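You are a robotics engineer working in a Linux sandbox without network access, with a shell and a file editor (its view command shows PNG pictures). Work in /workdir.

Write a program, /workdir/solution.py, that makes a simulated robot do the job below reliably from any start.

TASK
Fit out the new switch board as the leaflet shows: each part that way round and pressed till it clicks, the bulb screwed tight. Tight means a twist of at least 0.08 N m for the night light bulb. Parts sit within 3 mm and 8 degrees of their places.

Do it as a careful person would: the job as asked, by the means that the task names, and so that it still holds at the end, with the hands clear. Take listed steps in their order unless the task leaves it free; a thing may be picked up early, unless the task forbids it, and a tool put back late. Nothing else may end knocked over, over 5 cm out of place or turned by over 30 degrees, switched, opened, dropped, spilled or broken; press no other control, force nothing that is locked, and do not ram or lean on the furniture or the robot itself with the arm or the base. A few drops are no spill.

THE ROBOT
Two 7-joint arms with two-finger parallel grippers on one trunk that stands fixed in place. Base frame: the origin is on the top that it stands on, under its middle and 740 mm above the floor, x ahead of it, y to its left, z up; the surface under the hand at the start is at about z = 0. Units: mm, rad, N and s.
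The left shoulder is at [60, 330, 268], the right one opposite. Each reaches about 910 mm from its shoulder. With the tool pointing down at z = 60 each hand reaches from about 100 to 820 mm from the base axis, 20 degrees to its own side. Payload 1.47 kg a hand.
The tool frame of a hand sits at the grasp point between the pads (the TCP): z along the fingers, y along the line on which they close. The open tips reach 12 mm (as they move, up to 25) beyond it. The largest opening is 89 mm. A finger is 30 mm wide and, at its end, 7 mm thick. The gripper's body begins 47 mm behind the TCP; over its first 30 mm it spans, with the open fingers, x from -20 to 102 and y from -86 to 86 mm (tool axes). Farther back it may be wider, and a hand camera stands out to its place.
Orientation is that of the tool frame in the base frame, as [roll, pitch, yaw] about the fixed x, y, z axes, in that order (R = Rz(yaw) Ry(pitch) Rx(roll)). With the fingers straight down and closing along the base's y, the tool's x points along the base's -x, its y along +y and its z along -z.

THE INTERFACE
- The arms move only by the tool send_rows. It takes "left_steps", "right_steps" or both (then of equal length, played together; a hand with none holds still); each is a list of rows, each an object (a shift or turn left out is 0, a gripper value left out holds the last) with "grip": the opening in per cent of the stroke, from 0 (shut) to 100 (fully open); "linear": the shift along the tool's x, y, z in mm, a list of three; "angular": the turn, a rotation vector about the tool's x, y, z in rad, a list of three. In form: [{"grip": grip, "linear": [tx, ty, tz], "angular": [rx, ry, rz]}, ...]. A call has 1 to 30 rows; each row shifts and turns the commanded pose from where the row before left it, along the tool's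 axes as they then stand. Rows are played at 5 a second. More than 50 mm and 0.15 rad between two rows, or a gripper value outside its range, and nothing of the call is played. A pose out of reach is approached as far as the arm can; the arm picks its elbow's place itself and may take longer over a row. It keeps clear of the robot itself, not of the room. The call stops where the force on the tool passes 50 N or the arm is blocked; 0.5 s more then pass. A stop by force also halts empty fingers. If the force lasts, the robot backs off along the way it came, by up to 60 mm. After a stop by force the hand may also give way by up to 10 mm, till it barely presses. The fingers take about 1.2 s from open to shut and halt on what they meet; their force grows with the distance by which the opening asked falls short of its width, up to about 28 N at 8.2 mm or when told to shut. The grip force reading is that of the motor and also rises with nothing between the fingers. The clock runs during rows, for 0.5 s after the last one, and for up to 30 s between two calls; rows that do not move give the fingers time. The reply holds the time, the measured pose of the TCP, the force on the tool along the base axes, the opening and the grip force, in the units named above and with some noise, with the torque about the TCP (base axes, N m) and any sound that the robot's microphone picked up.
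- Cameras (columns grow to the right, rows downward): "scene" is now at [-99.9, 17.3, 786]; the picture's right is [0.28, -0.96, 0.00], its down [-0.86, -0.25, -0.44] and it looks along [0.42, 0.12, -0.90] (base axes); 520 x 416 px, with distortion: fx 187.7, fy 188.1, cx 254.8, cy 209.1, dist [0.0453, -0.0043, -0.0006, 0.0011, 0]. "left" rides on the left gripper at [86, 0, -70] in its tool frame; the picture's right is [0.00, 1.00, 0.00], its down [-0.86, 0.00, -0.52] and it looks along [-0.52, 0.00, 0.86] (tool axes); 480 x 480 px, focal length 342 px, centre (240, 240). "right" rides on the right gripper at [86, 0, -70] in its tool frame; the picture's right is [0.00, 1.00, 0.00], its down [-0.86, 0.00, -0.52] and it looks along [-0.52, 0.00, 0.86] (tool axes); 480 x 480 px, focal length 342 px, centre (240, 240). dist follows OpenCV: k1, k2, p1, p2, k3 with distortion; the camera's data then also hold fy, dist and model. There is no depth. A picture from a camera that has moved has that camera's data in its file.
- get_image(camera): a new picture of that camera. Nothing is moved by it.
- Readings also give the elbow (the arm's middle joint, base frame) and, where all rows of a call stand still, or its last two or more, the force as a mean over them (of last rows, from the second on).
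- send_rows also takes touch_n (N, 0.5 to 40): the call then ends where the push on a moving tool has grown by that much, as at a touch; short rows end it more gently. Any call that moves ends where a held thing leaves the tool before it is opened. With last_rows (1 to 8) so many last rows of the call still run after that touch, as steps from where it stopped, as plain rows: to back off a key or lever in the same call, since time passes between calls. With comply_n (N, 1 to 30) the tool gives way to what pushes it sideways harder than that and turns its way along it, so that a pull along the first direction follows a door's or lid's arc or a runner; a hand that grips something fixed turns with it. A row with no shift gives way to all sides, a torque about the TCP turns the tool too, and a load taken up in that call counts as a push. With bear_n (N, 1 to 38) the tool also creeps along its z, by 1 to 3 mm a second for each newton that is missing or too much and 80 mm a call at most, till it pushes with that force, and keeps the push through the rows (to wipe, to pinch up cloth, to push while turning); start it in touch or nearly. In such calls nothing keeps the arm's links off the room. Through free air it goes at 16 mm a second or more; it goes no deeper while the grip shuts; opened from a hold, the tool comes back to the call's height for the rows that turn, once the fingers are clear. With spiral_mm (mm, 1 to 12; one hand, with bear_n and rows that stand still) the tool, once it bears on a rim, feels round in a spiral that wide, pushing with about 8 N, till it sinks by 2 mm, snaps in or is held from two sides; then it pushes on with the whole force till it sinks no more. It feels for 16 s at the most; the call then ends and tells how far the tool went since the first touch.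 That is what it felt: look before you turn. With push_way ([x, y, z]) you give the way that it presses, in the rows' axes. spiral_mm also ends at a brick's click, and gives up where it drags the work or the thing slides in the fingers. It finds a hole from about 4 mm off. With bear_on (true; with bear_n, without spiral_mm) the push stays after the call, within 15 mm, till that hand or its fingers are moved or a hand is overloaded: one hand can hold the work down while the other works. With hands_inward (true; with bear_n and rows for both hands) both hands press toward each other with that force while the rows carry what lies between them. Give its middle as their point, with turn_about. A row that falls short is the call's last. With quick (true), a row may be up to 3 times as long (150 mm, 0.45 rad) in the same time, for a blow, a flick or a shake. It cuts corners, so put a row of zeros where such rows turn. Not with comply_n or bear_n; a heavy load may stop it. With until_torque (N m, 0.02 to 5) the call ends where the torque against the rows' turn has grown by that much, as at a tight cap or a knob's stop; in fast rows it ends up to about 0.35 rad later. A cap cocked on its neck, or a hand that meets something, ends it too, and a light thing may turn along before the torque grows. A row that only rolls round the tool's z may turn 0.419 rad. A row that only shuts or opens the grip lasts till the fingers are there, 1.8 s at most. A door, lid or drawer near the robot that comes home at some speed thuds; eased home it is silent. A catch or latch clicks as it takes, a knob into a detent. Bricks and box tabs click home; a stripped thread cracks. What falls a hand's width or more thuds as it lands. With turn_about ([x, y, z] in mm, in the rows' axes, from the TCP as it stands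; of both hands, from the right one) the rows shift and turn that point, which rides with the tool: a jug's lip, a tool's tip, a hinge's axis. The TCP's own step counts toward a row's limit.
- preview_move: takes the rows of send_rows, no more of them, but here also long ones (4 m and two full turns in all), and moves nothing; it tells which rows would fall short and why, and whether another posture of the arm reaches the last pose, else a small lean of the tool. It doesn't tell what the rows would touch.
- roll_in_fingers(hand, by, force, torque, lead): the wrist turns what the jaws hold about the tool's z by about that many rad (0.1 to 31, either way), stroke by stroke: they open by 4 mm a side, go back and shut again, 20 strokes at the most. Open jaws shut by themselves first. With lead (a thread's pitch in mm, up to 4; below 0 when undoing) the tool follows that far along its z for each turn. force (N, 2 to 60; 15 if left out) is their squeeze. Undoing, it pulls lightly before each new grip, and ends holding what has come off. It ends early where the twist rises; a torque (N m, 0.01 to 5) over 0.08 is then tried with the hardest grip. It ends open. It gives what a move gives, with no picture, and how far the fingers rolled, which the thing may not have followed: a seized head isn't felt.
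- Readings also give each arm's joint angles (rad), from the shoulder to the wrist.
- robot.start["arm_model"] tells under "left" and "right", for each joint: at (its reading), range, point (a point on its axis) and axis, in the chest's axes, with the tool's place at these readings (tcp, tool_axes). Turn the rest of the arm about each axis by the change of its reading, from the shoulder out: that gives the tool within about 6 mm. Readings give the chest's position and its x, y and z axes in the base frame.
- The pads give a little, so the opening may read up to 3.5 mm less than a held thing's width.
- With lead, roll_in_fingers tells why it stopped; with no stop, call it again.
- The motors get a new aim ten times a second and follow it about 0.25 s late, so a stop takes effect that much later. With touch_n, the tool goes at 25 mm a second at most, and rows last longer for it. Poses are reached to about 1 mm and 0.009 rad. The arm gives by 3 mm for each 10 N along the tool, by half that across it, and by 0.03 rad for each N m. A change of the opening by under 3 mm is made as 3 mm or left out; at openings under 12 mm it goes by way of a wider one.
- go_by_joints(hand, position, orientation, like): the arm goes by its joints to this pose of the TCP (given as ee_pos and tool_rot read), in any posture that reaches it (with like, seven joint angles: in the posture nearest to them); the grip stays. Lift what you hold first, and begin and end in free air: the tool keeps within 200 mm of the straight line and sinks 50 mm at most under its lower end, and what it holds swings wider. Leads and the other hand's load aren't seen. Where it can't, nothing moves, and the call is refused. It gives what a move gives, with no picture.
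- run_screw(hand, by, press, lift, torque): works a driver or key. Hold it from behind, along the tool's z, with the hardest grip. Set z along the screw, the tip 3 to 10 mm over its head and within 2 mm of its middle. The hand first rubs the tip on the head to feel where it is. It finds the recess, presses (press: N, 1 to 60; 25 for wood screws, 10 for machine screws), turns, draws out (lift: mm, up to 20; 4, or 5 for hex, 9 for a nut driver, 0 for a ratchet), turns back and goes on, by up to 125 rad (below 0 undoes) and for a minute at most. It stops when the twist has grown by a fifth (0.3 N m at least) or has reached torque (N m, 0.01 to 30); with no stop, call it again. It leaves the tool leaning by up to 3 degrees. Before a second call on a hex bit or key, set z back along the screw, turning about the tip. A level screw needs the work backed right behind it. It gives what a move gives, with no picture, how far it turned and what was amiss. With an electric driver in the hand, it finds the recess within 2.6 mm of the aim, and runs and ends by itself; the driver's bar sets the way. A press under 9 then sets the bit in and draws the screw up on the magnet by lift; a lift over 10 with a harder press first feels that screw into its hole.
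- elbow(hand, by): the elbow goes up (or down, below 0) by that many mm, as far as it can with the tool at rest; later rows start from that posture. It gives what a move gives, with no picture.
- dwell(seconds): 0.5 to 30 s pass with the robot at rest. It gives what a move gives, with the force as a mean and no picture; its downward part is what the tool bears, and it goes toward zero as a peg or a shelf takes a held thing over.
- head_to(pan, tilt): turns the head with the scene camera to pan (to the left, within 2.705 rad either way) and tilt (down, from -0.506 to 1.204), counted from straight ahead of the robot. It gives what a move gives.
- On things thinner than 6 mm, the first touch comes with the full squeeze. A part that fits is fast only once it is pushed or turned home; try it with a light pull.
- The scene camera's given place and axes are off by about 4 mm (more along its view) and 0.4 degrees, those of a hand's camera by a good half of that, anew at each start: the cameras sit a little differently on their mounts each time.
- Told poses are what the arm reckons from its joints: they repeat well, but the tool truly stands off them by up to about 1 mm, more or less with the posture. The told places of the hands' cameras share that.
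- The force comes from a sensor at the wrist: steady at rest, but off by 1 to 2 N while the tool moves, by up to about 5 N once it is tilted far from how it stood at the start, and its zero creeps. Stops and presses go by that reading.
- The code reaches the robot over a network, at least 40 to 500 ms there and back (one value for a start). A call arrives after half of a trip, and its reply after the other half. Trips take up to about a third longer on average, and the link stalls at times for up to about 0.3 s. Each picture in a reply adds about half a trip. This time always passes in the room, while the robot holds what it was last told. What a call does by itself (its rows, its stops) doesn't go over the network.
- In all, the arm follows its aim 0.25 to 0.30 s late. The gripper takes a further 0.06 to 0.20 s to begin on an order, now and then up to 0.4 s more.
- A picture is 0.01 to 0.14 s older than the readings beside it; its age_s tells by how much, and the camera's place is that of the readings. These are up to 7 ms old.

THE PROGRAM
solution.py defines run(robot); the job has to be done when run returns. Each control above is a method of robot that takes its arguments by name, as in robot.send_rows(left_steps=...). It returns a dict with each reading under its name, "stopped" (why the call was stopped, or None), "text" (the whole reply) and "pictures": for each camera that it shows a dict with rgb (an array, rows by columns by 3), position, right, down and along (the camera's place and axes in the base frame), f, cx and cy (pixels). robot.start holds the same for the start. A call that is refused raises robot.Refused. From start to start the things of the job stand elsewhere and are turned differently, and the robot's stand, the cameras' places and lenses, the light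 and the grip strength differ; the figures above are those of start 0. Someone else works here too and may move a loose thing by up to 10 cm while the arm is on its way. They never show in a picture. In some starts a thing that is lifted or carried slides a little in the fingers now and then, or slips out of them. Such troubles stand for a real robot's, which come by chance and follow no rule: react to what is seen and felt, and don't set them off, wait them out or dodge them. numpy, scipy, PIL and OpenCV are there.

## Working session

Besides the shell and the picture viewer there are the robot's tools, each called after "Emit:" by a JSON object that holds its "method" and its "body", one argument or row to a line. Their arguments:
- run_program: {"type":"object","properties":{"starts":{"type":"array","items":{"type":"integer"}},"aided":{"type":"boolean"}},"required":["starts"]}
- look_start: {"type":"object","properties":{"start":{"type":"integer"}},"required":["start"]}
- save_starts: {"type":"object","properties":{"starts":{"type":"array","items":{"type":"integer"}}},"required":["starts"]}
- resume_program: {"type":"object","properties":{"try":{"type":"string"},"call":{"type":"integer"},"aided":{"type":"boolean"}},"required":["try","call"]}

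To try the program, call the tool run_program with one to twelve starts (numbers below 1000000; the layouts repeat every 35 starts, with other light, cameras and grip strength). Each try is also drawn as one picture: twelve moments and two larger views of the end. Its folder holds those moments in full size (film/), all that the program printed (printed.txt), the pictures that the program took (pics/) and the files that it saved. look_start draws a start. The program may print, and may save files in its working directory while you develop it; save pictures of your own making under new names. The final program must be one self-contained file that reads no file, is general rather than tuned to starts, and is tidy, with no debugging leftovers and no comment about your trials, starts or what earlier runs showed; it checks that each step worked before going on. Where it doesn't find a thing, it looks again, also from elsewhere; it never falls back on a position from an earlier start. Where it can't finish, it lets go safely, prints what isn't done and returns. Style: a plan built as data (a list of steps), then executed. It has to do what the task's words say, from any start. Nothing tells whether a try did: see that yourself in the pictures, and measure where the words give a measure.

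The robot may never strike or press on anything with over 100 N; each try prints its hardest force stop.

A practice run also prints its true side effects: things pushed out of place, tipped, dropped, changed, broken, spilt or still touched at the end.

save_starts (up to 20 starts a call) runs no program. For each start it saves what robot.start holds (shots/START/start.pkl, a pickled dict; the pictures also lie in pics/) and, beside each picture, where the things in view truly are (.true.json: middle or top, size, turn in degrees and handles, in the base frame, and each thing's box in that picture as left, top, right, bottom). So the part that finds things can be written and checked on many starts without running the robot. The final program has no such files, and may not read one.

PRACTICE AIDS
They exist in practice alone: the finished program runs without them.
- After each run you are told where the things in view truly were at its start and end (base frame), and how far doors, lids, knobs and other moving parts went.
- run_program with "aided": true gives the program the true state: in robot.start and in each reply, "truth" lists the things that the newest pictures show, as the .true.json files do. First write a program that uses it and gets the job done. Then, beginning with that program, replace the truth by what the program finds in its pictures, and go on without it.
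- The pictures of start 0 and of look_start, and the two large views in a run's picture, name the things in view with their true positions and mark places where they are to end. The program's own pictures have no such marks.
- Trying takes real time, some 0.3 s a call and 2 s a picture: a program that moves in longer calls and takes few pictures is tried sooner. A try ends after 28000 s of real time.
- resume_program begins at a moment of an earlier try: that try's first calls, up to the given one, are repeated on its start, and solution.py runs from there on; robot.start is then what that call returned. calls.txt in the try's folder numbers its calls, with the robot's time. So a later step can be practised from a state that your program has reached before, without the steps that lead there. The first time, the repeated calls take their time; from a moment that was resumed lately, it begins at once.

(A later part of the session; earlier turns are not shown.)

```bash
cd /workdir && cat src/c_vision.py src/d_arm.py
```

```text
# ---------------------------------------------------------------------------- pictures

def told_camera(picture):
    return axes(np.array(picture["down"]), picture["along"], picture["position"])


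def blur(image, sigma):
    return cv2.GaussianBlur(image, (0, 0), sigma)


def ramp(value, no, yes):
    """-1 where the value says no, 1 where it says yes."""
    return np.clip(2 * (value - no) / (yes - no) - 1, -1, 1)


class View:
    """A picture with its camera, worked up into maps of edges and colours."""

    def __init__(self, picture, pose):
        self.rgb = np.ascontiguousarray(picture["rgb"], np.uint8)
        self.told = told_camera(picture)
        self.pose = pose
        self.focal = np.array([picture["f"], picture.get("fy", picture["f"])])
        self.centre = np.array([picture["cx"], picture["cy"]]) - 0.5
        self.bulge = picture["dist"][:2] if picture.get("dist") is not None else None
        self.size = np.array(self.rgb.shape[1::-1])
        self.free = np.zeros(self.rgb.shape[:2], bool)      # where the robot is not in the way
        self.free[3:-9, 3:-3] = True
        self.screens = []                                   # things close to the lens
        self.light = blur((self.rgb.astype(np.float32) / 255) ** 2.2, 0.6)
        self.log = np.log(blur(self.rgb.astype(np.float32), 0.8) + 14)
        dx, dy = (cv2.Sobel(self.log, cv2.CV_32F, *order, scale=1 / 8) for order in ((1, 0), (0, 1)))
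        xx, yy, xy = ((a * b) @ np.full(3, 1 / 3, np.float32) for a, b in ((dx, dx), (dy, dy), (dx, dy)))
        self.contrast = np.sqrt(xx + yy)
        self.faint = max(0.022, 3 * float(np.median(self.contrast[::3, ::3])))
        self._grain = {0: np.dstack([xx - yy, 2 * xy]) / (xx + yy + self.faint ** 2)[..., None]}
        self.colours = None

    @property
    def eye(self):
        return self.pose[:3, 3]

    def zoom(self, point):
        return self.focal[0] / max(np.linalg.norm(point - self.eye), 1.0)

    def project(self, local):
        """Pixels of points given in the camera's frame."""
        flat = local[..., :2] / np.maximum(local[..., 2:], 1.0)
        if self.bulge is not None:
            r2 = np.minimum(np.sum(flat ** 2, -1, keepdims=True), 4.0)
            flat = flat * (1 + self.bulge[0] * r2 + self.bulge[1] * r2 ** 2)
        return flat * self.focal + self.centre

    def pixels(self, points):
        return self.project((points - self.eye) @ self.pose[:3, :3])

    def index(self, pixels):
        """Flat indices of pixels; those outside the picture fall on its rim, which is never free."""
        u = np.clip(pixels[..., 0] + 0.5, 0, self.size[0] - 1).astype(np.intp)
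        v = np.clip(pixels[..., 1] + 0.5, 0, self.size[1] - 1).astype(np.intp)
        return v * self.size[0] + u

    def ground(self, pixels, z):
        """The points at height z that these pixels show."""
        flat = bent = (pixels - self.centre) / self.focal
        for _ in range(0 if self.bulge is None else 4):
            r2 = np.sum(flat ** 2, -1, keepdims=True)
            flat = bent / (1 + self.bulge[0] * r2 + self.bulge[1] * r2 ** 2)
        rays = flat @ self.pose[:3, :2].T + self.pose[:3, 2]
        return self.eye + rays * (z - self.eye[2]) / np.minimum(rays[..., 2:], -1e-3)

    def ground_map(self, z):
        return self.ground(np.dstack(np.meshgrid(*map(np.arange, self.size))), z)

    def unhidden(self, points, others=()):
        clear = np.ones(len(points), bool)
        for thing in (*self.screens, *others):
            sight, offset = unit(points - self.eye), thing.middle - self.eye
            near = offset @ offset - (sight @ offset) ** 2 < (thing.kind.shape.radius + 3) ** 2
            if near.any():
                clear[near] &= ~thing.hides(points[near], self.eye, 0.0 if thing in self.screens else 1.0)
        return clear

    def shows(self, points, others=()):
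        return self.free.ravel()[self.index(self.pixels(points))] & self.unhidden(points, others)

    def cover(self, things, margin=0):
        """The pixels that these things take up."""
        mask = np.zeros(self.free.shape, np.uint8)
        for thing in things:
            for solid in thing.kind.shape.solids:
                local = carry(inverse(self.pose) @ thing.pose, solid)
                ahead = local[:, 2] > 10
                if ahead.any():
                    a, b = local[ahead, None], local[None, ~ahead]
                    cuts = a + (b - a) * (a[..., 2:] - 10) / (a[..., 2:] - b[..., 2:])
                    pixels = self.project(np.vstack([local[ahead], cuts.reshape(-1, 3)]))
                    cv2.fillConvexPoly(mask, cv2.convexHull(pixels.round().astype(np.int32)), 1)
        return cv2.dilate(mask, cv2.getStructuringElement(cv2.MORPH_ELLIPSE, (2 * margin + 1,) * 2)) > 0

    def block_out(self, balls):
        """Mark the pixels that these balls take up as not free."""
        grid = np.dstack(np.meshgrid(*(np.arange(1.5, n, 4) for n in self.size)))
        rays = unit(self.ground(grid, self.eye[2] - 1) - self.eye).astype(np.float32)
        offsets = balls[:, :3] - self.eye
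        limit = np.sqrt(np.maximum(np.sum(offsets ** 2, 1) - balls[:, 3] ** 2, 1))
        hit = (rays @ offsets.T.astype(np.float32) > limit).any(-1).astype(np.uint8)
        self.free &= cv2.resize(hit, tuple(map(int, self.size))) == 0

    def grain(self, sigma):
        """The edges as vectors at twice their angle, smeared over so many pixels."""
        level = round(2 * math.log2(max(sigma, 0.7) / 0.7))
        if level not in self._grain:
            sigma = 0.7 * 2 ** (level / 2)
            self._grain[level] = blur(self._grain[0], sigma) * math.hypot(1, sigma / 2.2)
        return self._grain[level].reshape(-1, 2)

    def sort_colours(self, bench, bench_colour):
        """Rate every pixel for each colour, as against the bare bench nearby."""
        red, green, blue = cv2.split(self.log - bench_colour.astype(np.float32))
        self.redness, self.yellowness = a, b = red - green, green - blue
        shade = (red + green + blue) / 3
        bare = (bench & (abs(shade) < 0.3) & (abs(a) < 0.05) & (abs(b) < 0.06))[::8, ::8].astype(np.float32)
        nearby = blur(shade[::8, ::8] * bare, 5) / (blur(bare, 5) + 0.02)
        self.shade = shade = shade - cv2.resize(nearby, tuple(map(int, self.size)))
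        plain = np.minimum(ramp(abs(a), 0.16, 0.08), ramp(abs(b - 0.04), 0.24, 0.14))
        every = np.minimum.reduce
        maps = {
            "any": np.zeros_like(shade),
            "white": every([plain, ramp(shade, 0.1, 0.35)]),
            "white side": every([plain, ramp(shade, -0.8, -0.4),
                                 0.6 * np.maximum(ramp(b, 0, 0.07), ramp(shade, 0, 0.3))]),
            "grey": every([plain, ramp(shade, 0.0, 0.18), ramp(b, 0.1, 0.03)]),
            "grey side": every([plain, ramp(shade, -1.0, -0.6), 0.3 * ramp(abs(shade), 0, 0.15)]),
            "black": every([plain, ramp(shade, 0.25, -0.4)]),
            "black side": every([plain, ramp(shade, -0.15, -0.55)]),
            "red": every([ramp(a, 0.05, 0.3), ramp(a - 2 * b, -0.15, 0.15)]),
            "brown": every([ramp(a, 0.1, 0.25), ramp(b, 0.03, 0.14), ramp(a, 0.9, 0.6)]),
            "brass": ramp(b, 0.05, 0.25),
            "blue": ramp(a + b, 0.0, -0.3),
            "beige": every([ramp(b, 0.1, 0.2), ramp(a - b, 0.05, -0.05), ramp(shade, -0.7, -0.3)]),
            "spot": ramp(shade - cv2.dilate(shade, np.ones((15, 15), np.uint8)), 0.0, -0.3),
        }
        maps["spot"] = np.maximum(maps["spot"], ramp(shade, 0.2, -0.3))
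        self.colours = (np.array([maps[name] for name in COLOURS]) * self.free).reshape(len(COLOURS), -1)

    def find_edges(self, pixels, across, reach):
        """Offset and contrast of the likeliest edge on a short line through each pixel."""
        offsets = np.arange(-reach - 1, reach + 1.01, 0.5)
        line = (pixels[:, None] + across[:, None] * offsets[:, None]).astype(np.float32)
        aside = (across[:, None, ::-1] * [1.2, -1.2]).astype(np.float32)
        light = sum(cv2.remap(self.light, line + k * aside, None, cv2.INTER_CUBIC,
                              borderMode=cv2.BORDER_REPLICATE) for k in (-1, 0, 1)) / 3
        slope = np.linalg.norm(light[:, 2:] - light[:, :-2], axis=-1)
        contrast = slope / (2.2 * np.linalg.norm(light[:, 1:-1], axis=-1) + 0.04)
        peak = (slope[:, 1:-1] >= slope[:, 2:]) & (slope[:, 1:-1] >= slope[:, :-2])
        merit = peak * np.sqrt(contrast[:, 1:-1]) * np.exp(-(offsets[2:-2] / reach) ** 2)
        row, k = np.arange(len(pixels)), merit.argmax(1) + 1
        before, at, after = slope[row, k - 1], slope[row, k], slope[row, k + 1]
        fine = np.clip(0.25 * (before - after) / (before - 2 * at + after - 1e-9), -0.5, 0.5)
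        return offsets[k + 1] + fine, contrast[row, k] * peak[row, k - 1]


# ---------------------------------------------------------------------------- fitting shapes

TELLING = np.array([3.0 if name in ("red", "blue", "brass") else 1.0 for name in COLOURS])
SIDE_OF = np.array([COLOURS.index(name + " side") if name + " side" in COLOURS else k
                    for k, name in enumerate(COLOURS)])


def edge_samples(view, shape, pose, others):
    """Points of the shape's edges that show, their normals in the picture, and their weights."""
    seen, weight = shape.edges_seen(carry(inverse(pose), view.eye))
    points = carry(pose, shape.edge[seen])
    step = view.pixels(points + shape.way[seen] @ pose[:3, :3].T) - view.pixels(points)
    weight = weight * np.minimum(np.linalg.norm(step, axis=1) / view.zoom(carry(pose, shape.middle)), 1)
    keep = view.unhidden(points, others)
    return points[keep], unit(step[keep, ::-1] * [1, -1]), weight[keep]


def face_samples(view, shape, pose, others):
    """Points of the shape's faces that show, their colours, and their weights."""
    seen, area = shape.faces_seen(carry(inverse(pose), view.eye))
    points, colour = carry(pose, shape.face[seen]), shape.colour[seen]
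    weight = area / 8 * np.where(colour == shape.colour[0], 1, TELLING[colour]) * (colour > 0)
    colour = np.where(shape.normal[seen] @ pose[2, :3] < 0.6, SIDE_OF[colour], colour)
    keep = view.unhidden(points, others)
    return points[keep], colour[keep], weight[keep]


def scan(views, shape, poses, shifts, step, others=()):
    """Try every pose at every shift; gives (score, pose) for the best shift of each, best first."""
    found = []
    shifts = shifts[:, None].astype(np.float32)
    for pose in poses:
        score = np.zeros(len(shifts))
        for view in views:
            points, across, weight = (a[::2] for a in edge_samples(view, shape, pose, others))
            index = view.index(view.pixels(points + shifts))
            wanted = np.column_stack([across[:, 0] ** 2 - across[:, 1] ** 2, 2 * across[:, 0] * across[:, 1]])
            grain = view.grain(0.6 * step * view.zoom(carry(pose, shape.middle)))[index]
            agree = grain[..., 0] * wanted[:, 0] + grain[..., 1] * wanted[:, 1]
            score += ((agree - 0.3) * view.free.ravel()[index]) @ weight * 2
            points, colour, weight = face_samples(view, shape, pose, others)
            score += view.colours[colour, view.index(view.pixels(points + shifts))] @ weight
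        best = score.argmax()
        found.append((score[best], shift(*shifts[best, 0]) @ pose))
    return sorted(found, key=lambda entry: -entry[0])


def disc(radius, step, a=X, b=Y):
    """Shifts on a grid within a circle in the plane of a and b."""
    ticks = np.arange(-int(radius / step), int(radius / step) + 1) * step
    return np.array([u * a + v * b for u in ticks for v in ticks if math.hypot(u, v) <= radius + step / 2])


def adjust(views, shape, place, spread, reaches, others=()):
    """Fit unknowns, zero at first and about as large as spread, to the edges in the views.

    place(x, view) gives the poses of the shape and of the camera for the unknowns x.
    """
    spread = np.asarray(spread, float)
    x = np.zeros(len(spread))
    for reach in reaches:
        normal, right = np.eye(len(x)), -x
        for view in views:
            pose, view.pose = place(x * spread, view)
            points, across, weight = edge_samples(view, shape, pose, others)
            if len(points) < 4:
                continue
            pixels, own = view.pixels(points), carry(inverse(pose), points)
            offset, contrast = view.find_edges(pixels, across, reach)
            weight = weight / weight.max() * view.free.ravel()[view.index(pixels)]
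            weight *= contrast ** 2 / (contrast ** 2 + (2 * view.faint) ** 2)
            weight *= 1 / (1 + (offset / (0.3 * reach)) ** 2) / (0.4 * reach) ** 2
            slopes = np.zeros((len(points), len(x)))
            for k in np.flatnonzero(spread):
                moved, camera = place((x + 0.01 * np.eye(len(x))[k]) * spread, view)
                slopes[:, k] = np.sum((view.project(carry(inverse(camera) @ moved, own)) - pixels) * across, 1) / 0.01
            normal += slopes.T @ (slopes * weight[:, None])
            right = right + slopes.T @ (offset * weight)
        x = x + np.linalg.solve(normal, right)
    for view in views:
        view.pose = place(x * spread, view)[1]
    return x * spread


FLAT = (5, 5, 0, 0, 0, 0.2)                 # a thing that lies on a known surface
TUMBLED = (5, 5, 5, 0.2, 0.2, 0.2)
COARSE_TO_FINE = (5, 5, 3.5, 3.5, 2.5, 2, 1.5, 1.5)


def refine(views, shape, pose, spread, others=(), reaches=COARSE_TO_FINE, frame=UPRIGHT):
    """The pose that fits the edges, moved about the shape's middle along the axes of frame."""
    pivot = frame.copy()
    pivot[:3, 3] = carry(pose, shape.middle)
    rest = inverse(pivot) @ pose
    x = adjust(views, shape, lambda x, view: (pivot @ nudge(x) @ rest, view.pose), spread, reaches, others)
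    return pivot @ nudge(x) @ rest


@dataclass
class Rating:
    score: float        # the weight of evidence
    edges: float        # the share of the edges that are there
    colours: float      # how well the colours agree, -1 to 1
    shown: float        # the share of the shape that is in sight

    @property
    def match(self):
        return 0.65 * self.edges + 0.35 * self.colours


def rate(view, shape, pose, others=()):
    """How well the picture bears out that the shape is at this pose."""
    whole = shape.faces_seen(carry(inverse(pose), view.eye))[0]
    points, colour, area = face_samples(view, shape, pose, others)
    index = view.index(view.pixels(points))
    free = view.free.ravel()[index]
    colours, area = view.colours[colour, index] @ area, area @ free
    points, across, length = edge_samples(view, shape, pose, others)
    if len(points) < 4:
        return Rating(0.0, 0.0, 0.0, 0.0)
    pixels = view.pixels(points)
    length = length * view.free.ravel()[view.index(pixels)]
    offset, contrast = view.find_edges(pixels, across, 2.0)
    edges = (contrast ** 2 / (contrast ** 2 + view.faint ** 2) * np.exp(-(offset / 1.5) ** 2)) @ length
    return Rating(1.5 * (edges - 0.4 * length.sum()) + colours, edges / (length.sum() + 1), colours / (area + 1),
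                  free.sum() / max(len(whole), 1))


# ---------------------------------------------------------------------------- arms

# The links of the right arm with all joints at zero, from its shoulder:
# the joints before the link, the two ends of its axis, and its radius.
LINKS = (
    (0, (0, 0, -250), (0, 0, -70), 50), (1, (0, 0, 0), (0, 70, 0), 54),
    (2, (0, 75, 0), (0, 75, 105), 52), (2, (0, 40, 105), (0, 0, 105), 52),
    (3, (0, 0, 150), (0, 0, 200), 48), (3, (20, 0, 240), (52, 10, 293), 52),
    (4, (52, -30, 293), (52, -65, 293), 52), (4, (26, -65, 315), (-25, -65, 360), 50),
    (4, (-25, -10, 360), (-25, 0, 410), 50), (5, (-25, 0, 450), (-25, 0, 520), 46),
    (5, (-25, -45, 545), (-25, -60, 635), 42), (6, (-25, 0, 635), (-101, 0, 625), 44),
    (6, (-101, 0, 660), (-101, 0, 720), 44))
REACH = 915.0


class Arm:
    """The kinematics of one arm. Postures may come in batches."""

    def __init__(self, model, chest):
        undone, twists, self.points, self.axes = np.eye(4), [], [], []
        for point, axis, angle in zip(carry(chest, model["point"]), unit(model["axis"]), model["at"]):
            axis = chest[:3, :3] @ axis
            self.points.append(carry(undone, point))
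            self.axes.append(undone[:3, :3] @ axis)
            undone = undone @ shift(*point) @ turn(-axis * angle) @ shift(*-point)
            twist = np.zeros((4, 4))
            twist[:3, :3] = np.cross(np.eye(3), self.axes[-1])
            twist[:3, 3] = -twist[:3, :3] @ self.points[-1]
            twists.append(twist)
        self.points, self.axes, self.twists = np.array(self.points), np.array(self.axes), np.array(twists)
        self.home = undone @ chest @ axes(np.array(model["tool_axes"][1]), model["tool_axes"][2], model["tcp"])
        self.low, self.high = np.array(model["range"]).T
        self.shoulder = self.points[0]
        mirror = np.array([1, np.sign(self.axes[0, 2]), 1])
        balls = [(link, *self.shoulder + mirror * point, radius) for link, a, b, radius in LINKS
                 for point in np.linspace(a, b, 2 + int(math.dist(a, b) / 45))]
        self.link = np.array(balls)[:, 0].astype(int)
        self.link_balls = np.array(balls)[:, 1:]

    def frames(self, posture):
        """How each link has moved from where it is with all joints at zero."""
        angle = np.asarray(posture)[..., None, None]
        steps = np.eye(4) + np.sin(angle) * self.twists + (1 - np.cos(angle)) * (self.twists @ self.twists)
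        frames = [np.broadcast_to(np.eye(4), steps[..., 0, :, :].shape)]
        for k in range(7):
            frames.append(frames[-1] @ steps[..., k, :, :])
        return np.stack(frames, -3)

    def tool(self, posture):
        return self.frames(posture)[..., 7, :, :] @ self.home

    def balls(self, posture):
        frames = self.frames(posture)[..., self.link, :3, :]
        centres = (frames[..., :3] @ self.link_balls[:, :3, None])[..., 0] + frames[..., 3]
        return np.concatenate([centres, np.broadcast_to(self.link_balls[:, 3:], centres[..., :1].shape)], -1)

    def jacobian(self, postures):
        """The tool's poses and how they change with the joints, with lengths in units of 300 mm."""
        frames = self.frames(postures)
        tool = frames[:, 7] @ self.home
        axis = (frames[:, :7, :3, :3] @ self.axes[..., None])[..., 0]
        point = (frames[:, :7, :3, :3] @ self.points[..., None])[..., 0] + frames[:, :7, :3, 3]
        return tool, np.concatenate([np.cross(axis, tool[:, None, :3, 3] - point) / 300, axis], -1).swapaxes(1, 2)

    def solve(self, poses, seeds, rounds=25):
        """Postures near the seeds that reach the poses, and which of them truly do."""
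        postures = np.array(seeds, float)
        for _ in range(rounds):
            tool, jacobian = self.jacobian(postures)
            miss = np.hstack([(poses[..., :3, 3] - tool[:, :3, 3]) / 300,
                              rotation_vector(poses[..., :3, :3] @ tool[:, :3, :3].swapaxes(1, 2))])
            size = np.linalg.norm(miss, axis=1)
            if size.max() < 1e-4:
                break
            square = jacobian @ jacobian.swapaxes(1, 2) + (1e-4 + 0.05 * size ** 2)[:, None, None] * np.eye(6)
            step = (jacobian.swapaxes(1, 2) @ np.linalg.solve(square, miss[..., None]))[..., 0]
            postures = np.clip(postures + np.clip(step, -0.8, 0.8), self.low, self.high)
        return postures, size < 2e-3

    def strain(self, postures):
        """How awkward the postures are: near a limit or a singularity, or with the elbow low."""
        slack = np.minimum(postures - self.low, self.high - postures)
        deftness = np.linalg.svd(self.jacobian(postures)[1], compute_uv=False)[:, -1]
        frames = self.frames(postures)
        elbow, wrist = (frames[:, k, :3] @ np.append(self.points[k], 1) - self.shoulder for k in (3, 5))
        line = unit(wrist)
        out, up = (unit(v - line * np.sum(v * line, 1, keepdims=True)) for v in (elbow, Z))
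        swivel = np.arccos(np.clip(np.sum(out * up, 1), -1, 1))
        return (4 * np.sum(np.maximum(1 - slack / 0.45, 0) ** 2, 1) + 6 * np.maximum(1 - deftness / 0.25, 0) ** 2
                + 0.5 * swivel ** 2 + np.maximum(abs(postures[:, 2]) - 1.6, 0))

    def postures(self, pose):
        """The distinct postures that reach a pose, with their strain, the easiest first."""
        offset = carry(pose, (0, 0, -200)) - self.shoulder
        bearing = math.atan2(offset[1], offset[0]) * self.axes[0, 2]
        seeds = [(bearing - 0.6 * swing, 0.2, swing, 1.6, roll, bend, spin)
                 for swing in (-1.2, -0.5, 0, 0.5, 1.2) for spin in (-1.9, 0, 1.9)
                 for roll, bend in ((0, 1.2), (1.6, 1.0), (-1.6, 1.0), (0, -0.7))]
        postures, reached = self.solve(pose, np.clip(seeds, self.low, self.high))
        postures = postures[reached & (np.minimum(postures - self.low, self.high - postures).min(1) > 0.08)]
        if not len(postures):
            return postures, np.zeros(0)
        strain, kept = self.strain(postures), []
        for k in np.argsort(strain):
            if all(abs(postures[k] - postures[j]).max() > 0.2 for j in kept):
                kept.append(k)
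        return postures[kept], strain[kept]
```

```bash
cd /workdir && cat src/e_room.py src/f_hand.py src/g_grips.py
```

```text
# ---------------------------------------------------------------------------- the room

def pole(radius, a, b):
    return np.vstack([ring(radius, z, x, y, 12) for x, y, z in (a, b)])


def fixture(name, solids, pose=UPRIGHT):
    return Thing(Kind(name, Shape([("any", points) for points in solids], pitch=300.0)), pose)


MAST = fixture("mast", [
    pole(53, (0, 0, 0), (0, 0, 82)), slab(224, 74, 78, 112, -20), pole(22, (0, 0, 100), (-155, 0, 710)),
    pole(22, (-155, 0, 710), (-155, 0, 880)), pole(80, (-120, 0, 740), (-120, 0, 900))])
FEET = [fixture("arm's foot", [pole(66, (60, y, 0), (60, y, 25)), slab(60, 70, 0, 70, -8, y)]) for y in (330, -330)]
FAR = 60.0          # clearances beyond this are all alike


def ball_gaps(balls, others):
    """For each ball, the gap to the nearest of the others."""
    a, b = balls[..., :3], others[..., :3]
    square = np.sum(a * a, -1)[..., None] + np.sum(b * b, -1)[..., None, :] - 2 * a @ b.swapaxes(-1, -2)
    return (np.sqrt(np.maximum(square, 0)) - others[..., None, :, 3]).min(-1) - balls[..., 3]


def carry_balls(poses, balls):
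    centres = balls[:, :3] @ poses[..., :3, :3].swapaxes(-1, -2) + poses[..., None, :3, 3]
    return np.concatenate([centres, np.broadcast_to(balls[:, 3:], centres[..., :1].shape)], -1)


class Room:
    """What is known of the bench and of the things on it."""

    def __init__(self):
        self.fixtures = [MAST, *FEET]
        self.board = None
        self.things = []

    def set_board(self, pose):
        self.board = Thing(BOARD, pose)
        self.things.append(self.board)
        self.fixtures.append(fixture("wall", [slab(4000, 200, 0, 1500, 0, WALL + 100)], pose))

    def others(self, *things):
        return [thing for thing in self.things if thing not in things]

    def gaps(self, balls, but=()):
        """For each ball, the gap to the bench or to the nearest thing on it."""
        flat = balls.reshape(-1, 4)
        gaps = np.minimum(flat[:, 2] - flat[:, 3], FAR)
        for thing in self.fixtures + self.others(*but):
            shape, local = thing.kind.shape, carry(inverse(thing.pose), flat[:, :3])
            near = np.flatnonzero((abs(local - shape.middle) - shape.half).max(1) - flat[:, 3] < gaps)
            if len(near):
                gaps[near] = np.minimum(gaps[near], shape.distance(local[near]) - flat[near, 3])
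        return gaps.reshape(balls.shape[:-1])


WALL = 440.0


# ---------------------------------------------------------------------------- moving a hand

ROW_SHIFT, ROW_TURN, MOST_ROWS = 30.0, 0.12, 30


def rows_between(start, goal, step=ROW_SHIFT):
    """Rows that take the tool straight from one pose to another."""
    way = inverse(start) @ goal
    spin = rotation_vector(way)
    count = math.ceil(max(np.linalg.norm(way[:3, 3]) / step, np.linalg.norm(spin) / ROW_TURN))
    count = min(max(count, 1), MOST_ROWS - 3)
    return [{"linear": (way[:3, 3] @ turn(spin * k / count)[:3, :3] / count).tolist(),
             "angular": (spin / count).tolist()} for k in range(count)]


class Link:
    """The robot's controls and its latest readings."""

    def __init__(self, robot):
        self.robot = robot
        self.reading = robot.start

    def call(self, control, **arguments):
        try:
            reply = getattr(self.robot, control)(**arguments)
        except self.robot.Refused as refusal:
            raise Trouble(f"{control} was refused: {refusal}") from None
        if "left_ee_pos" in reply:
            self.reading = reply
        return reply


class Hand:
    def __init__(self, link, room, side):
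        self.link, self.room, self.side = link, room, side
        start = link.robot.start
        chest = axes(np.array(start["chest axes"][1]), start["chest axes"][2], start["chest position"])
        self.arm = Arm(start["arm_model"][side], chest)
        self.other = None
        self.mount = None           # where the camera truly sits, from where it is told to
        self.load = None            # the thing in the fingers
        self.hold = None            # its pose in the tool's frame
        self.aim = self.pose        # the pose that the tool was last told to take

    def read(self, name):
        return np.array(self.link.reading[f"{self.side}_{name}"], float)

    @property
    def pose(self):
        T = shift(*self.read("ee_pos"))
        T[:3, :3] = Rotation.from_euler("xyz", self.read("tool_rot")).as_matrix()
        return T

    @property
    def posture(self):
        return self.read("joint angles")

    @property
    def opening(self):
        return float(np.clip(self.read("width"), 0, STROKE))

    def balls(self):
        return np.vstack([self.arm.balls(self.posture), carry_balls(self.pose, hand_balls(self.opening))])

    def clearance(self, postures, opening=None):
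        """For each posture, the least gap between the arm, with its load, and anything else."""
        own = hand_balls(self.opening if opening is None else opening)
        if self.load:
            corners = carry(self.hold, self.load.kind.shape.edge[::6])
            own = np.vstack([own, np.column_stack([corners, np.zeros(len(corners))])])
        hand, arm = carry_balls(self.arm.tool(postures), own), self.arm.balls(postures)
        moving = np.concatenate([hand, arm[:, self.arm.link > 1]], 1)
        stout = hand[:, own[:, 3] > 4]
        return np.minimum.reduce([
            self.room.gaps(moving, [self.load]).min(1),
            ball_gaps(moving[:, moving[0, :, 3] > 4], self.other.balls()[None]).min(1) - 15,
            ball_gaps(stout, arm[:, self.arm.link < 4]).min(1) - 10,
            ball_gaps(hand[:, own[:, 2] > -120], arm[:, (self.arm.link == 4) | (self.arm.link == 5)]).min(1)])

    def act(self, control, **arguments):
        reply = self.link.call(control, **arguments)
        if self.load:
            self.load.pose = self.pose @ self.hold
        return reply

    def send(self, rows, **options):
        return self.act("send_rows", **{f"{self.side}_steps": rows}, **options)

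    def glide(self, goal, step=ROW_SHIFT, **options):
        """Move the tool straight toward a pose; tells whether it got there."""
        reply = self.send(rows_between(self.aim, goal, step), **options)
        distance, angle = gap(self.pose, goal)
        arrived = not reply["stopped"] and distance < 3 and angle < 0.03
        self.aim = goal if arrived else self.pose
        return arrived

    def bear(self, force, rows=6, **options):
        """Push straight down with this force for so many rows."""
        self.send([{}] * rows, bear_n=force, push_way=(-Z @ self.pose[:3, :3]).tolist(), **options)
        self.aim = self.pose

    def set_opening(self, opening):
        return self.send([{"grip": float(np.clip(100 * opening / STROKE, 0, 100))}])

    def passable(self, start, goal, margin, ceiling):
        """Whether the joints may turn evenly from one posture to the other."""
        postures = np.linspace(start, goal, 3 + int(abs(goal - start) @ (16, 16, 10, 12, 6, 7, 3)))
        places = self.arm.tool(postures)[:, :3, 3]
        line = np.linspace(places[0], places[-1], len(places))
        return (np.linalg.norm(places - line, axis=1).max() < 170 and places[:, 2].min() > line[:, 2].min() - 40
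                and places[:, 2].max() < ceiling and self.clearance(postures).min() > margin)

    def route(self, goal):
        """Postures that lead clear of everything to the goal, keeping the tool as low as may be."""
        line = np.linspace(self.posture, goal, 7)
        natural = self.arm.tool(line)
        straight = np.linspace(natural[0, :3, 3], natural[-1, :3, 3], len(line))
        outward = unit((natural[:, :3, 3] - self.arm.shoulder) * (1, 1, 0))
        ends = self.clearance(line[[0, -1]]).min()
        for margin, rise in itertools.product((min(20, ends - 2), min(8, ends - 4)), (0, 35, 80, 150, 250, 360)):
            for places in (straight, natural[:, :3, 3], *(self.arm.shoulder + r * outward for r in (400, 260))):
                wanted = natural.copy()
                wanted[:, :2, 3], wanted[:, 2, 3] = places[:, :2], straight[:, 2] + rise
                raised = shift(z=rise) @ natural[[0, -1]]
                stops = self.arm.solve(np.array([raised[0], *wanted, raised[1]]), line[[0, *range(7), -1]], 10)[0]
                stops, at, way = [line[0], *stops, goal], 0, []
                while at is not None and at < len(stops) - 1:
                    at = next((k for k in range(len(stops) - 1, at, -1)
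                               if self.passable(stops[at], stops[k], margin, wanted[:, 2, 3].max() + 60)), None)
                    way.append(at)
                if at is not None:
                    return [stops[k] for k in way]
        raise Trouble(f"no clear way for the {self.side} arm")

    def hop(self, goal, splits=3):
        """Turn the joints evenly to a posture, in halves if the robot will not do it in one."""
        pose = self.arm.tool(goal)
        try:
            reply = self.act("go_by_joints", hand=self.side, position=pose[:3, 3].tolist(), like=goal.tolist(),
                             orientation=Rotation.from_matrix(pose[:3, :3]).as_euler("xyz").tolist())
        except Trouble:
            if not splits:
                raise
            self.hop((self.posture + goal) / 2, splits - 1)
            return self.hop(goal, splits - 1)
        self.aim = self.pose if reply["stopped"] else pose
        if reply["stopped"]:
            raise Trouble(f"the {self.side} arm was stopped: {reply['stopped']}")

    def travel(self, goal):
        for posture in self.route(goal):
            self.hop(posture)

    def reach(self, poses, opening=None, coming_from=None):
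        """The cost and the best posture for the first pose, from which the tool can glide to the others."""
        if any(np.linalg.norm(pose[:3, 3] - self.arm.shoulder) > REACH for pose in poses):
            return math.inf, None
        first, cost = self.arm.postures(poses[0])
        if not len(first):
            return math.inf, None
        first, cost = first[:10], cost[:10]
        cost = cost + 0.12 * abs(first - (self.posture if coming_from is None else coming_from)).sum(1)
        cost += crowding(self.clearance(first, opening) - 8, 25)
        for pose in poses[1:]:
            postures, reached = self.arm.solve(pose, first)
            links = self.arm.balls(postures)[:, self.arm.link > 1]
            cost += np.where(reached, self.arm.strain(postures), math.inf) / (len(poses) - 1)
            cost += crowding(self.room.gaps(links).min(1) - 8, 40)
        return cost.min(), first[cost.argmin()]

    def look(self):
        """A new picture from this hand's camera."""
        picture = self.link.call("get_image", camera=self.side)["pictures"][self.side]
        return self.view_of(picture)

    def view_of(self, picture):
        view = View(picture, told_camera(picture) @ (UPRIGHT if self.mount is None else self.mount))
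        view.screens = [Thing(fingers(self.opening), self.pose)]
        return view


def crowding(clearance, ample):
    """The cost of a clearance: none when it is ample, without bounds when there is none."""
    return np.where(clearance > 0, 4 * np.maximum(1 - clearance / ample, 0) ** 2, math.inf)


# ---------------------------------------------------------------------------- grips

STEEPEST_LEAN = math.radians(66)
PLAYS = (7.0, 4.0, 2.2)         # how far each open finger may stand off a part


@dataclass
class Grips:
    """The ways to grip a kind of part: the tool's poses in the part's frame."""
    poses: np.ndarray
    widths: np.ndarray
    costs: np.ndarray


@functools.lru_cache(None)
def grips_of(kind):
    width, length, low, high = kind.body
    centre = Z * (low + high) / 2
    found = []
    for bearing in np.radians(np.arange(0, 360, 30 if kind.is_round else 90)):
        across, beside = heading(bearing), heading(bearing + np.pi / 2)
        span, breadth = (width, 6.0) if kind.is_round else abs(np.array([across, beside])[:, :2]) @ (width, length)
        if span > STROKE - 10:
            continue
        face = (along(-beside * breadth / 2, beside * breadth / 2, 2)[0][:, None] + along(Z * low, Z * high, 1.5)[0])
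        face, area, long = face.reshape(-1, 3), breadth * (high - low), breadth > STROKE
        leans = (-15, 0, 15) if long else np.arange(-180, 180, 15 if kind.is_round else 7.5)
        asides = (0, -20, 20, -45, 45) if long else (0, -4, 4, -8, 8)
        for lean, aside, depth in itertools.product(np.radians(leans), asides, (-9, -7, -5, -2, 1, 4, 8)):
            tips = axes(across, -Z * math.cos(lean) - beside * math.sin(lean), centre) @ shift(aside, 0, depth)
            local = carry(inverse(tips), face)
            covered = (abs(local[:, 0]) < PAD_WIDTH / 2 - 1) & (local[:, 2] < -1)
            share = covered.mean() * max(1, area / 700)
            if share > (0.6 if kind.is_round else 0.14):
                off_centre = abs((face[covered].mean(0) - centre) @ beside)
                cost = 3 * (1 - min(share, 0.8)) + 0.05 * off_centre + 0.02 * abs(aside)
                found.append((tips @ shift(z=-tip_reach(span)), span, cost))
    poses, widths, costs = map(np.array, zip(*found))
    return Grips(poses, widths.round(), costs - costs.min())


def grip_costs(room, thing, pose, among=None):
    """For each grip of a thing at a pose: what it costs for want of room, and how far the fingers may open."""
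    grips = grips_of(thing.kind)
    tools = pose @ grips.poses
    lean = np.arccos(np.clip(-tools[:, 2, 2], -1, 1))
    costs, openings = np.full(len(tools), math.inf), grips.widths.copy()
    for width, play in itertools.product(np.unique(grips.widths), PLAYS):
        which = np.flatnonzero((lean < STEEPEST_LEAN) & (grips.widths == width) & (costs > 3 / play)
                               & (True if among is None else among))
        wide = hand_balls(width + 2 * play)
        balls = np.vstack([wide, wide[wide[:, 2] > wide[:, 2].max() - 1] + (0, 0, tip_reach(width) - tip_reach(width + 2 * play), 0)])
        doubt = 1.2 + 0.035 * np.minimum(np.linalg.norm(balls[:, [0, 2]] - (0, 20), axis=1), 150)
        gaps = room.gaps(carry_balls(tools[which], balls), [thing])
        cost = crowding((gaps / doubt).min(1) - 1, 2.5) + 3 / play
        better = cost < costs[which]
        costs[which[better]], openings[which[better]] = cost[better], width + 2 * play
    return costs + lean + 0.5 * lean ** 2, openings
```

```bash
cd /workdir && cat dev/lib.py dev/expbase.py dev/exp4.py dev/build.sh dev/t6.py dev/t10.py dev/mont.py dev/short.sh
```

```text
import glob as _g, pickle, json, time, os, sys
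for _f in sorted(_g.glob('/workdir/src/*.py')):
    exec(compile(open(_f).read(), _f, 'exec'))
sys.path.insert(0,'/workdir/dev')
from util import load, save, tile, plane, rect
np.set_printoptions(precision=2, suppress=True, linewidth=170)
def overlay(view, things, sc=2, crop=None, size=None, gamma=1.0, label=None, dots=True):
    im=cv2.resize(view.rgb,None,fx=sc,fy=sc,interpolation=cv2.INTER_CUBIC)
    if gamma!=1: im=(255*(im/255.)**gamma).astype(np.uint8)
    for t in things:
        P,a,w=edge_samples(view,t.kind.shape,t.pose,[o for o in things if o is not t])
        if dots:
          for u in (view.pixels(P)+.5)*sc-.5:
            if abs(u).max()<1e4: cv2.circle(im,tuple((u*16).astype(int)),12,(0,255,0),-1,cv2.LINE_AA,4)
        if crop is None:
            u=(view.pixels(t.middle)*sc)
            if abs(u).max()<1e4: cv2.putText(im,t.kind.name[:6]+t.kind.name[-2:]+' %.2f'%t.match,tuple(u.astype(int)+[10,-15]),0,.45,(255,255,0),1)
    if crop is not None:
        c=(view.pixels(crop)+.5)*sc
        im=cv2.getRectSubPix(im,(size,size),tuple(map(float,np.round(c)+.5)))
    if label:
        for k,l in enumerate(str(label).split('\n')): cv2.putText(im,l,(3,14+15*k),0,.45,(255,255,0),1)
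    return im
def mkview(d, corr=np.zeros(6)):
    v=View(d,told_camera(d)@nudge(corr))
    if 'dist' not in d:
        tool=v.told@inverse(axes(np.array([-.857,0,-.516]),[-.516,0,.857],(86,0,-70)))
        v.screens=[Thing(fingers(88.8),tool)]
    G=v.ground_map(0); bench=v.free&(np.hypot(G[...,0]-330,G[...,1])<520)&~v.cover(v.screens,3)
    v.sort_colours(bench,np.median(v.log[bench] if bench.sum()>1000 else v.log.reshape(-1,3),0))
    return v
def yaw_of(T): return math.degrees(math.atan2(T[1,0],T[0,0]))
STARTS=[s for s in range(35) if s!=23]
def start(s): return pickle.load(open(f'/workdir/shots/{s}/start.pkl','rb'))
def truth(s): return json.load(open(f'/workdir/shots/{s}/pics/000_scene.true.json'))['things']
import time
np.set_printoptions(precision=2, suppress=True, linewidth=170)
SEATS=[(BREAKER,(-88,BACK_ROW,10),(405,500)),(FUSE,(-33,BACK_ROW,34),(603,409)),(SWITCH,(-85,FRONT_ROW,10),(433,589)),(SWITCH,(-43,FRONT_ROW,10),(775,397)),
 (SOCKET,(12,FRONT_ROW,10),(316,396)),(FAN,(78,FRONT_ROW,10),(205,65)),(FRAME,(0,FRONT_ROW,20),(59,-123)),(KNOB,(78,FRONT_ROW,41),(274,20)),(BULB,(78,BACK_ROW,24),(574,459))]
def world(things):
    room=Room(); room.set_board(shift(371.8,193.9,0)@turn(Z*np.radians(-135)))
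    for t in things:
        k=next(k for k in PARTS+(BLOCK,LEAFLET) if k.name in t['name'])
        room.things.append(Thing(k,lying(k,k.rests[0],t['centre'],np.radians(t['yaw']+(180 if t['tilt']>45 else 0)))))
    return room
def plan(room,hands,thing,seat):
    G=grips_of(thing.kind); c0,o0=grip_costs(room,thing,thing.pose); opts=[]
    n=thing.kind.repeats or 12
    for k in range(n):
        goal=seat@turn(Z*2*np.pi*k/n); c1,o1=grip_costs(room,thing,goal,np.isfinite(c0))
        tot=c0+c1+G.costs; seen=[]
        for i in np.argsort(tot):
            if not np.isfinite(tot[i]): break
            if all(gap(G.poses[i],G.poses[j])[1]>.25 for j in seen): seen.append(i); opts.append((tot[i],i,goal,o0[i],o1[i]))
    opts.sort(key=lambda e:e[0]); best=(np.inf,)
    for c,i,goal,a,b in opts[:14]:
        for h in hands:
            if c+.5>best[0]: continue
            T0,T1=thing.pose@G.poses[i],goal@G.poses[i]
            k0,q0=h.reach([shift(z=60)@T0,T0],a)
            if not np.isfinite(k0): continue
            k1,q1=h.reach([shift(z=65)@T1,T1],b,q0)
            if c+k0+k1<best[0]: best=(c+k0+k1,h,G.poses[i],goal,a,b,q0,q1,(c,k0,k1))
    return best
def colour(v):
    G=v.ground_map(0); bench=v.free&(np.hypot(G[...,0]-330,G[...,1])<720)&~v.cover(v.screens,3)
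    v.sort_colours(bench,np.median(v.log[bench] if bench.sum()>1000 else v.log.reshape(-1,3),0)); return v
def extra(r):
    return {k:v for k,v in r.items() if not k.startswith(('left','right','chest','head')) and k not in('text','pictures','truth')}
def run(robot):
    link=Link(robot); room=world(robot.start['truth'])
    L,R=Hand(link,room,'left'),Hand(link,room,'right'); L.other,R.other=R,L
    L.mount=nudge([-1.15,2.3,-2.3,-.0037,-.0031,-.0046])
    R.travel(np.array([-2.3,-.7,0,2.3,0,1.54,0]))
    h=L; B=room.board.pose
    def show(tag,seat=None):
        print('   ',tag,'F',h.read('force'),'T',h.read('wrist_torque'),'w',h.opening,h.read('grasp_force'),extra(link.reading), '' if seat is None else ('part',(inverse(seat)@h.pose@h.hold)[:3,3],np.degrees(rotation_vector(inverse(seat)@h.pose@h.hold))))
    def true(kind):
        for t in robot.get_image(camera='left')['truth']:
            if kind.name in t['name']: print('    TRUE',carry(inverse(B),t['centre']),t['yaw'],t['tilt'],t['foot_top_z'])
    for kind,at,near,off in [(*SEATS[0],0),(*SEATS[1],0),(*SEATS[2],0),(*SEATS[3],3.2),(BULB,(78,BACK_ROW,26),(574,459),0)]:
      try:
        thing=min((t for t in room.things if t.kind is kind),key=lambda t:np.linalg.norm(t.middle[:2]-near)); seat=B@shift(*at)
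        print('=====',kind.name)
        for k in range(3):
            c,q=min((h.reach([axes(heading(a),-Z,thing.middle+Z*95)]) for a in np.arange(0,6.2,.785)),key=lambda e:e[0])
            h.set_opening(88); h.travel(q); v=colour(h.look()); oth=room.others(thing)
            f=scan([v],kind.shape,[lying(kind,kind.rests[0],thing.middle,a) for a in np.arange(0,6.28,.175)],disc(12,3),3,oth)
            thing.pose=max((refine([v],kind.shape,p,FLAT,oth) for s,p in f[:5]),key=lambda p:rate(v,kind.shape,p,oth).score)
            best=plan(room,[h],thing,seat)
            if len(best)<2: raise Trouble('no plan')
            cost,h,grip,goal,a,b,q0,q1,cc=best; T0=thing.pose@grip
            print(' plan',np.array(cc),'open',a,b,'lean',np.degrees(np.arccos(-T0[2,2])).round(),'cam z',T0[2,0].round(2),q0,q1)
            h.travel(q0); h.set_opening(a); r=robot.get_image(camera='left'); v2=colour(h.view_of(r['pictures']['left']))
            thing.pose=refine([v,v2],kind.shape,thing.pose,FLAT,oth); T0=thing.pose@grip
            if rate(v2,kind.shape,thing.pose,oth).score>0: break
            t=min((t for t in r['truth'] if kind.name in t['name']),key=lambda t:np.linalg.norm(t['centre']-thing.middle)); print(' MOVED',t['centre'])
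            thing.pose=lying(kind,kind.rests[0],t['centre'],0)
        h.glide(T0,touch_n=6); h.look()
        h.set_opening(0); show('shut'); h.load,h.hold=thing,inverse(h.pose)@thing.pose; h.hold[1,3]=0; h.look()
        h.glide(shift(z=60)@h.aim); h.look()
        h.travel(q1); h.look()
        T1=goal@inverse(h.hold)
        h.glide(shift(z=kind.entry+6)@T1,touch_n=6); show('hover',goal); v=colour(h.look()); true(kind)
        p=refine([v],kind.shape,thing.pose,(1,.5,1,.005,.01,.005),frame=h.pose); print('    in hand',(inverse(thing.pose)@p)[:3,3],np.degrees(rotation_vector(inverse(thing.pose)@p)),rate(v,kind.shape,p))
        pb=refine([v],BOARD.shape,B,(2,2,0,0,0,.01),room.others(room.board)); print('    board',(inverse(seat)@pb@inverse(B)@seat)[:3,3],np.degrees(rotation_vector(inverse(B)@pb)))
        h.hold=inverse(h.pose)@p; goal=pb@inverse(B)@goal; T1=goal@shift(off)@inverse(h.hold)
        h.glide(shift(z=kind.entry+3)@T1); show('hover',goal)
        for n in ((4,4) if kind is BULB else (8,8)): h.bear(n); show(f'bear{n}',goal)
        h.look()
        if off: h.bear(12,spiral_mm=5); show('spiral',goal); print(link.reading['text'][-400:])
        for n in (() if kind is BULB else (15,22,28,36)):
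            h.bear(n); show(f'bear{n}',goal)
            if link.reading.get('heard'): break
        h.look()
        h.set_opening(b); show('open',goal); h.load=None; thing.pose=goal
        h.glide(shift(z=70)@h.aim); true(kind)
      except Trouble as e:
        print('TROUBLE',e)
    thing.pose=B@shift(78,BACK_ROW,35)
    T=lambda a,z:axes(heading(a),-Z,carry(thing.pose,Z*z))
    c,q,a=min(((*h.reach([T(a,110),T(a,50)],36),a) for a in np.arange(0,6.2,.785)),key=lambda e:e[0]+(abs(e[1][6]) if e[1] is not None else 0))
    h.travel(q); h.set_opening(36); h.look(); h.glide(T(a,50),touch_n=4); show('around'); true(BULB)
#!/bin/bash
# build.sh [extra files]: concatenates src and the extras into solution.py
cd /workdir; cat src/*.py "$@" > solution.py
from lib import *
# board pose in every start from the scene picture
res={}
ims=[]
for s in STARTS:
    st=start(s); t=time.time()
    vs=[mkview(st['pictures'][c]) for c in ('scene','left','right')]
    v=vs[0]
    m=(v.colours[COLOURS.index('beige')].reshape(v.free.shape)>0.3)
    G=v.ground_map(20); m&=(np.hypot(G[...,0]-300,G[...,1])<450)&(G[...,0]>100)
    m=cv2.morphologyEx(m.astype(np.uint8),cv2.MORPH_CLOSE,np.ones((5,5),np.uint8))
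    lab,n=ndimage.label(m); 
    sizes=ndimage.sum(m,lab,range(1,n+1)); best=[]
    for k in np.argsort(-sizes)[:3]:
        c=G[lab==k+1].mean(0)
        best+=scan(vs,BOARD.shape,[lying(BOARD,UPRIGHT,c,a) for a in np.radians(np.arange(0,360,15))],disc(60,12),12)[:3]
    best.sort(key=lambda e:-e[0])
    c=[refine(vs,BOARD.shape,p,(10,10,0,0,0,.1)) for _,p in best[:3]]
    p=max(c,key=lambda p:sum(rate(v,BOARD.shape,p).score for v in vs))
    res[s]=p
    tr={t['name']:t for c in ('scene','left','right') for t in json.load(open(f'/workdir/shots/{s}/pics/000_{c}.true.json'))['things']}
    L=tr.get('switch board leaflet'); K=tr.get('parts block')
    print(s,p[:2,3].round(0),round(yaw_of(p),1),'origin',inverse(p)[:2,3].round(0),'leaf',L and (carry(inverse(p),L['centre'])[:2].round(0),round(L['yaw']-yaw_of(p))),'block',K and carry(inverse(p),K['centre'])[:2].round(0),[round(rate(v,BOARD.shape,p).match,2) for v in vs],round(time.time()-t,1))
    d=dict(st['pictures']['scene']); 
    ims.append(plane(d,p[:3,3],p[:3,0],p[:3,1],-900,900,-600,600,.17,grid=100))
pickle.dump(res,open('boards.pkl','wb'))
save('../v/a.png',tile(ims,6))
from lib import *
class Rb: pass
ims=[];cams=[];acc=[]
for s in STARTS:
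    rb=Rb(); rb.start=start(s); link=Link(rb)
    for side in ('left','right'):
        h=Hand(link,None,side); p=rb.start['pictures'][side]; v=h.view_of(p)
        c=inverse(h.pose)@v.told; cams.append([*c[:3,3],*c[:3,2],p['f'],p['cx'],h.opening])
        if s in (0,3,7,14) :
            im=overlay(v,[],1); im=cv2.resize(im,None,fx=3,fy=3,interpolation=cv2.INTER_CUBIC); im=(255*(im/255.)**.5).astype(np.uint8)
            tip=tip_reach(h.opening)
            sh=Shape([('any',slab(PAD_WIDTH,PAD_THICKNESS,tip-PAD_LENGTH,tip,0,k*(h.opening/2+PAD_THICKNESS/2))) for k in (-1,1)],pitch=1.5); v.screens=[]
            P,a,w=edge_samples(v,sh,h.pose,[])
            for u in (v.pixels(P)+.5)*3-.5: cv2.circle(im,tuple((u*16).astype(int)),12,(0,255,0),-1,cv2.LINE_AA,4)
            ims.append(np.hstack([im[820:,:400],im[820:,-400:]]))
cams=np.array(cams); print(cams.mean(0),cams.std(0),cams.min(0),cams.max(0),sep='\n')
save('../v/a.png',tile(ims[::2],2))
import sys, glob
from PIL import Image, ImageDraw
# usage: mont.py out cols scale rot files...
out, cols, scale, rot = sys.argv[1], int(sys.argv[2]), float(sys.argv[3]), int(sys.argv[4])
fs = sys.argv[5:]
ims = [Image.open(f).convert('RGB') for f in fs]
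ims = [im.rotate(rot).resize((int(im.width*scale), int(im.height*scale)), Image.LANCZOS) for im in ims]
w = max(i.width for i in ims); h = max(i.height for i in ims)
W = Image.new('RGB', (w*min(cols,len(ims)), h*((len(ims)+cols-1)//cols)))
for i, im in enumerate(ims):
    ImageDraw.Draw(im).text((3,3), fs[i].split('/')[-1][:-4], fill=(255,255,0))
    W.paste(im, (w*(i%cols), h*(i//cols)))
W.save(out)
#!/bin/bash
sed -E "s/np.float64\(([-0-9]*\.[0-9]{0,2})[0-9e-]*\)/\1/g; s/'stopped': None, //; s/array//g; s/'time_s': //; s/, 'stopped in row[^}]*//; s/the force on the tool changed[^\"]*/touch/; s/ +/ /g" "$@"
```

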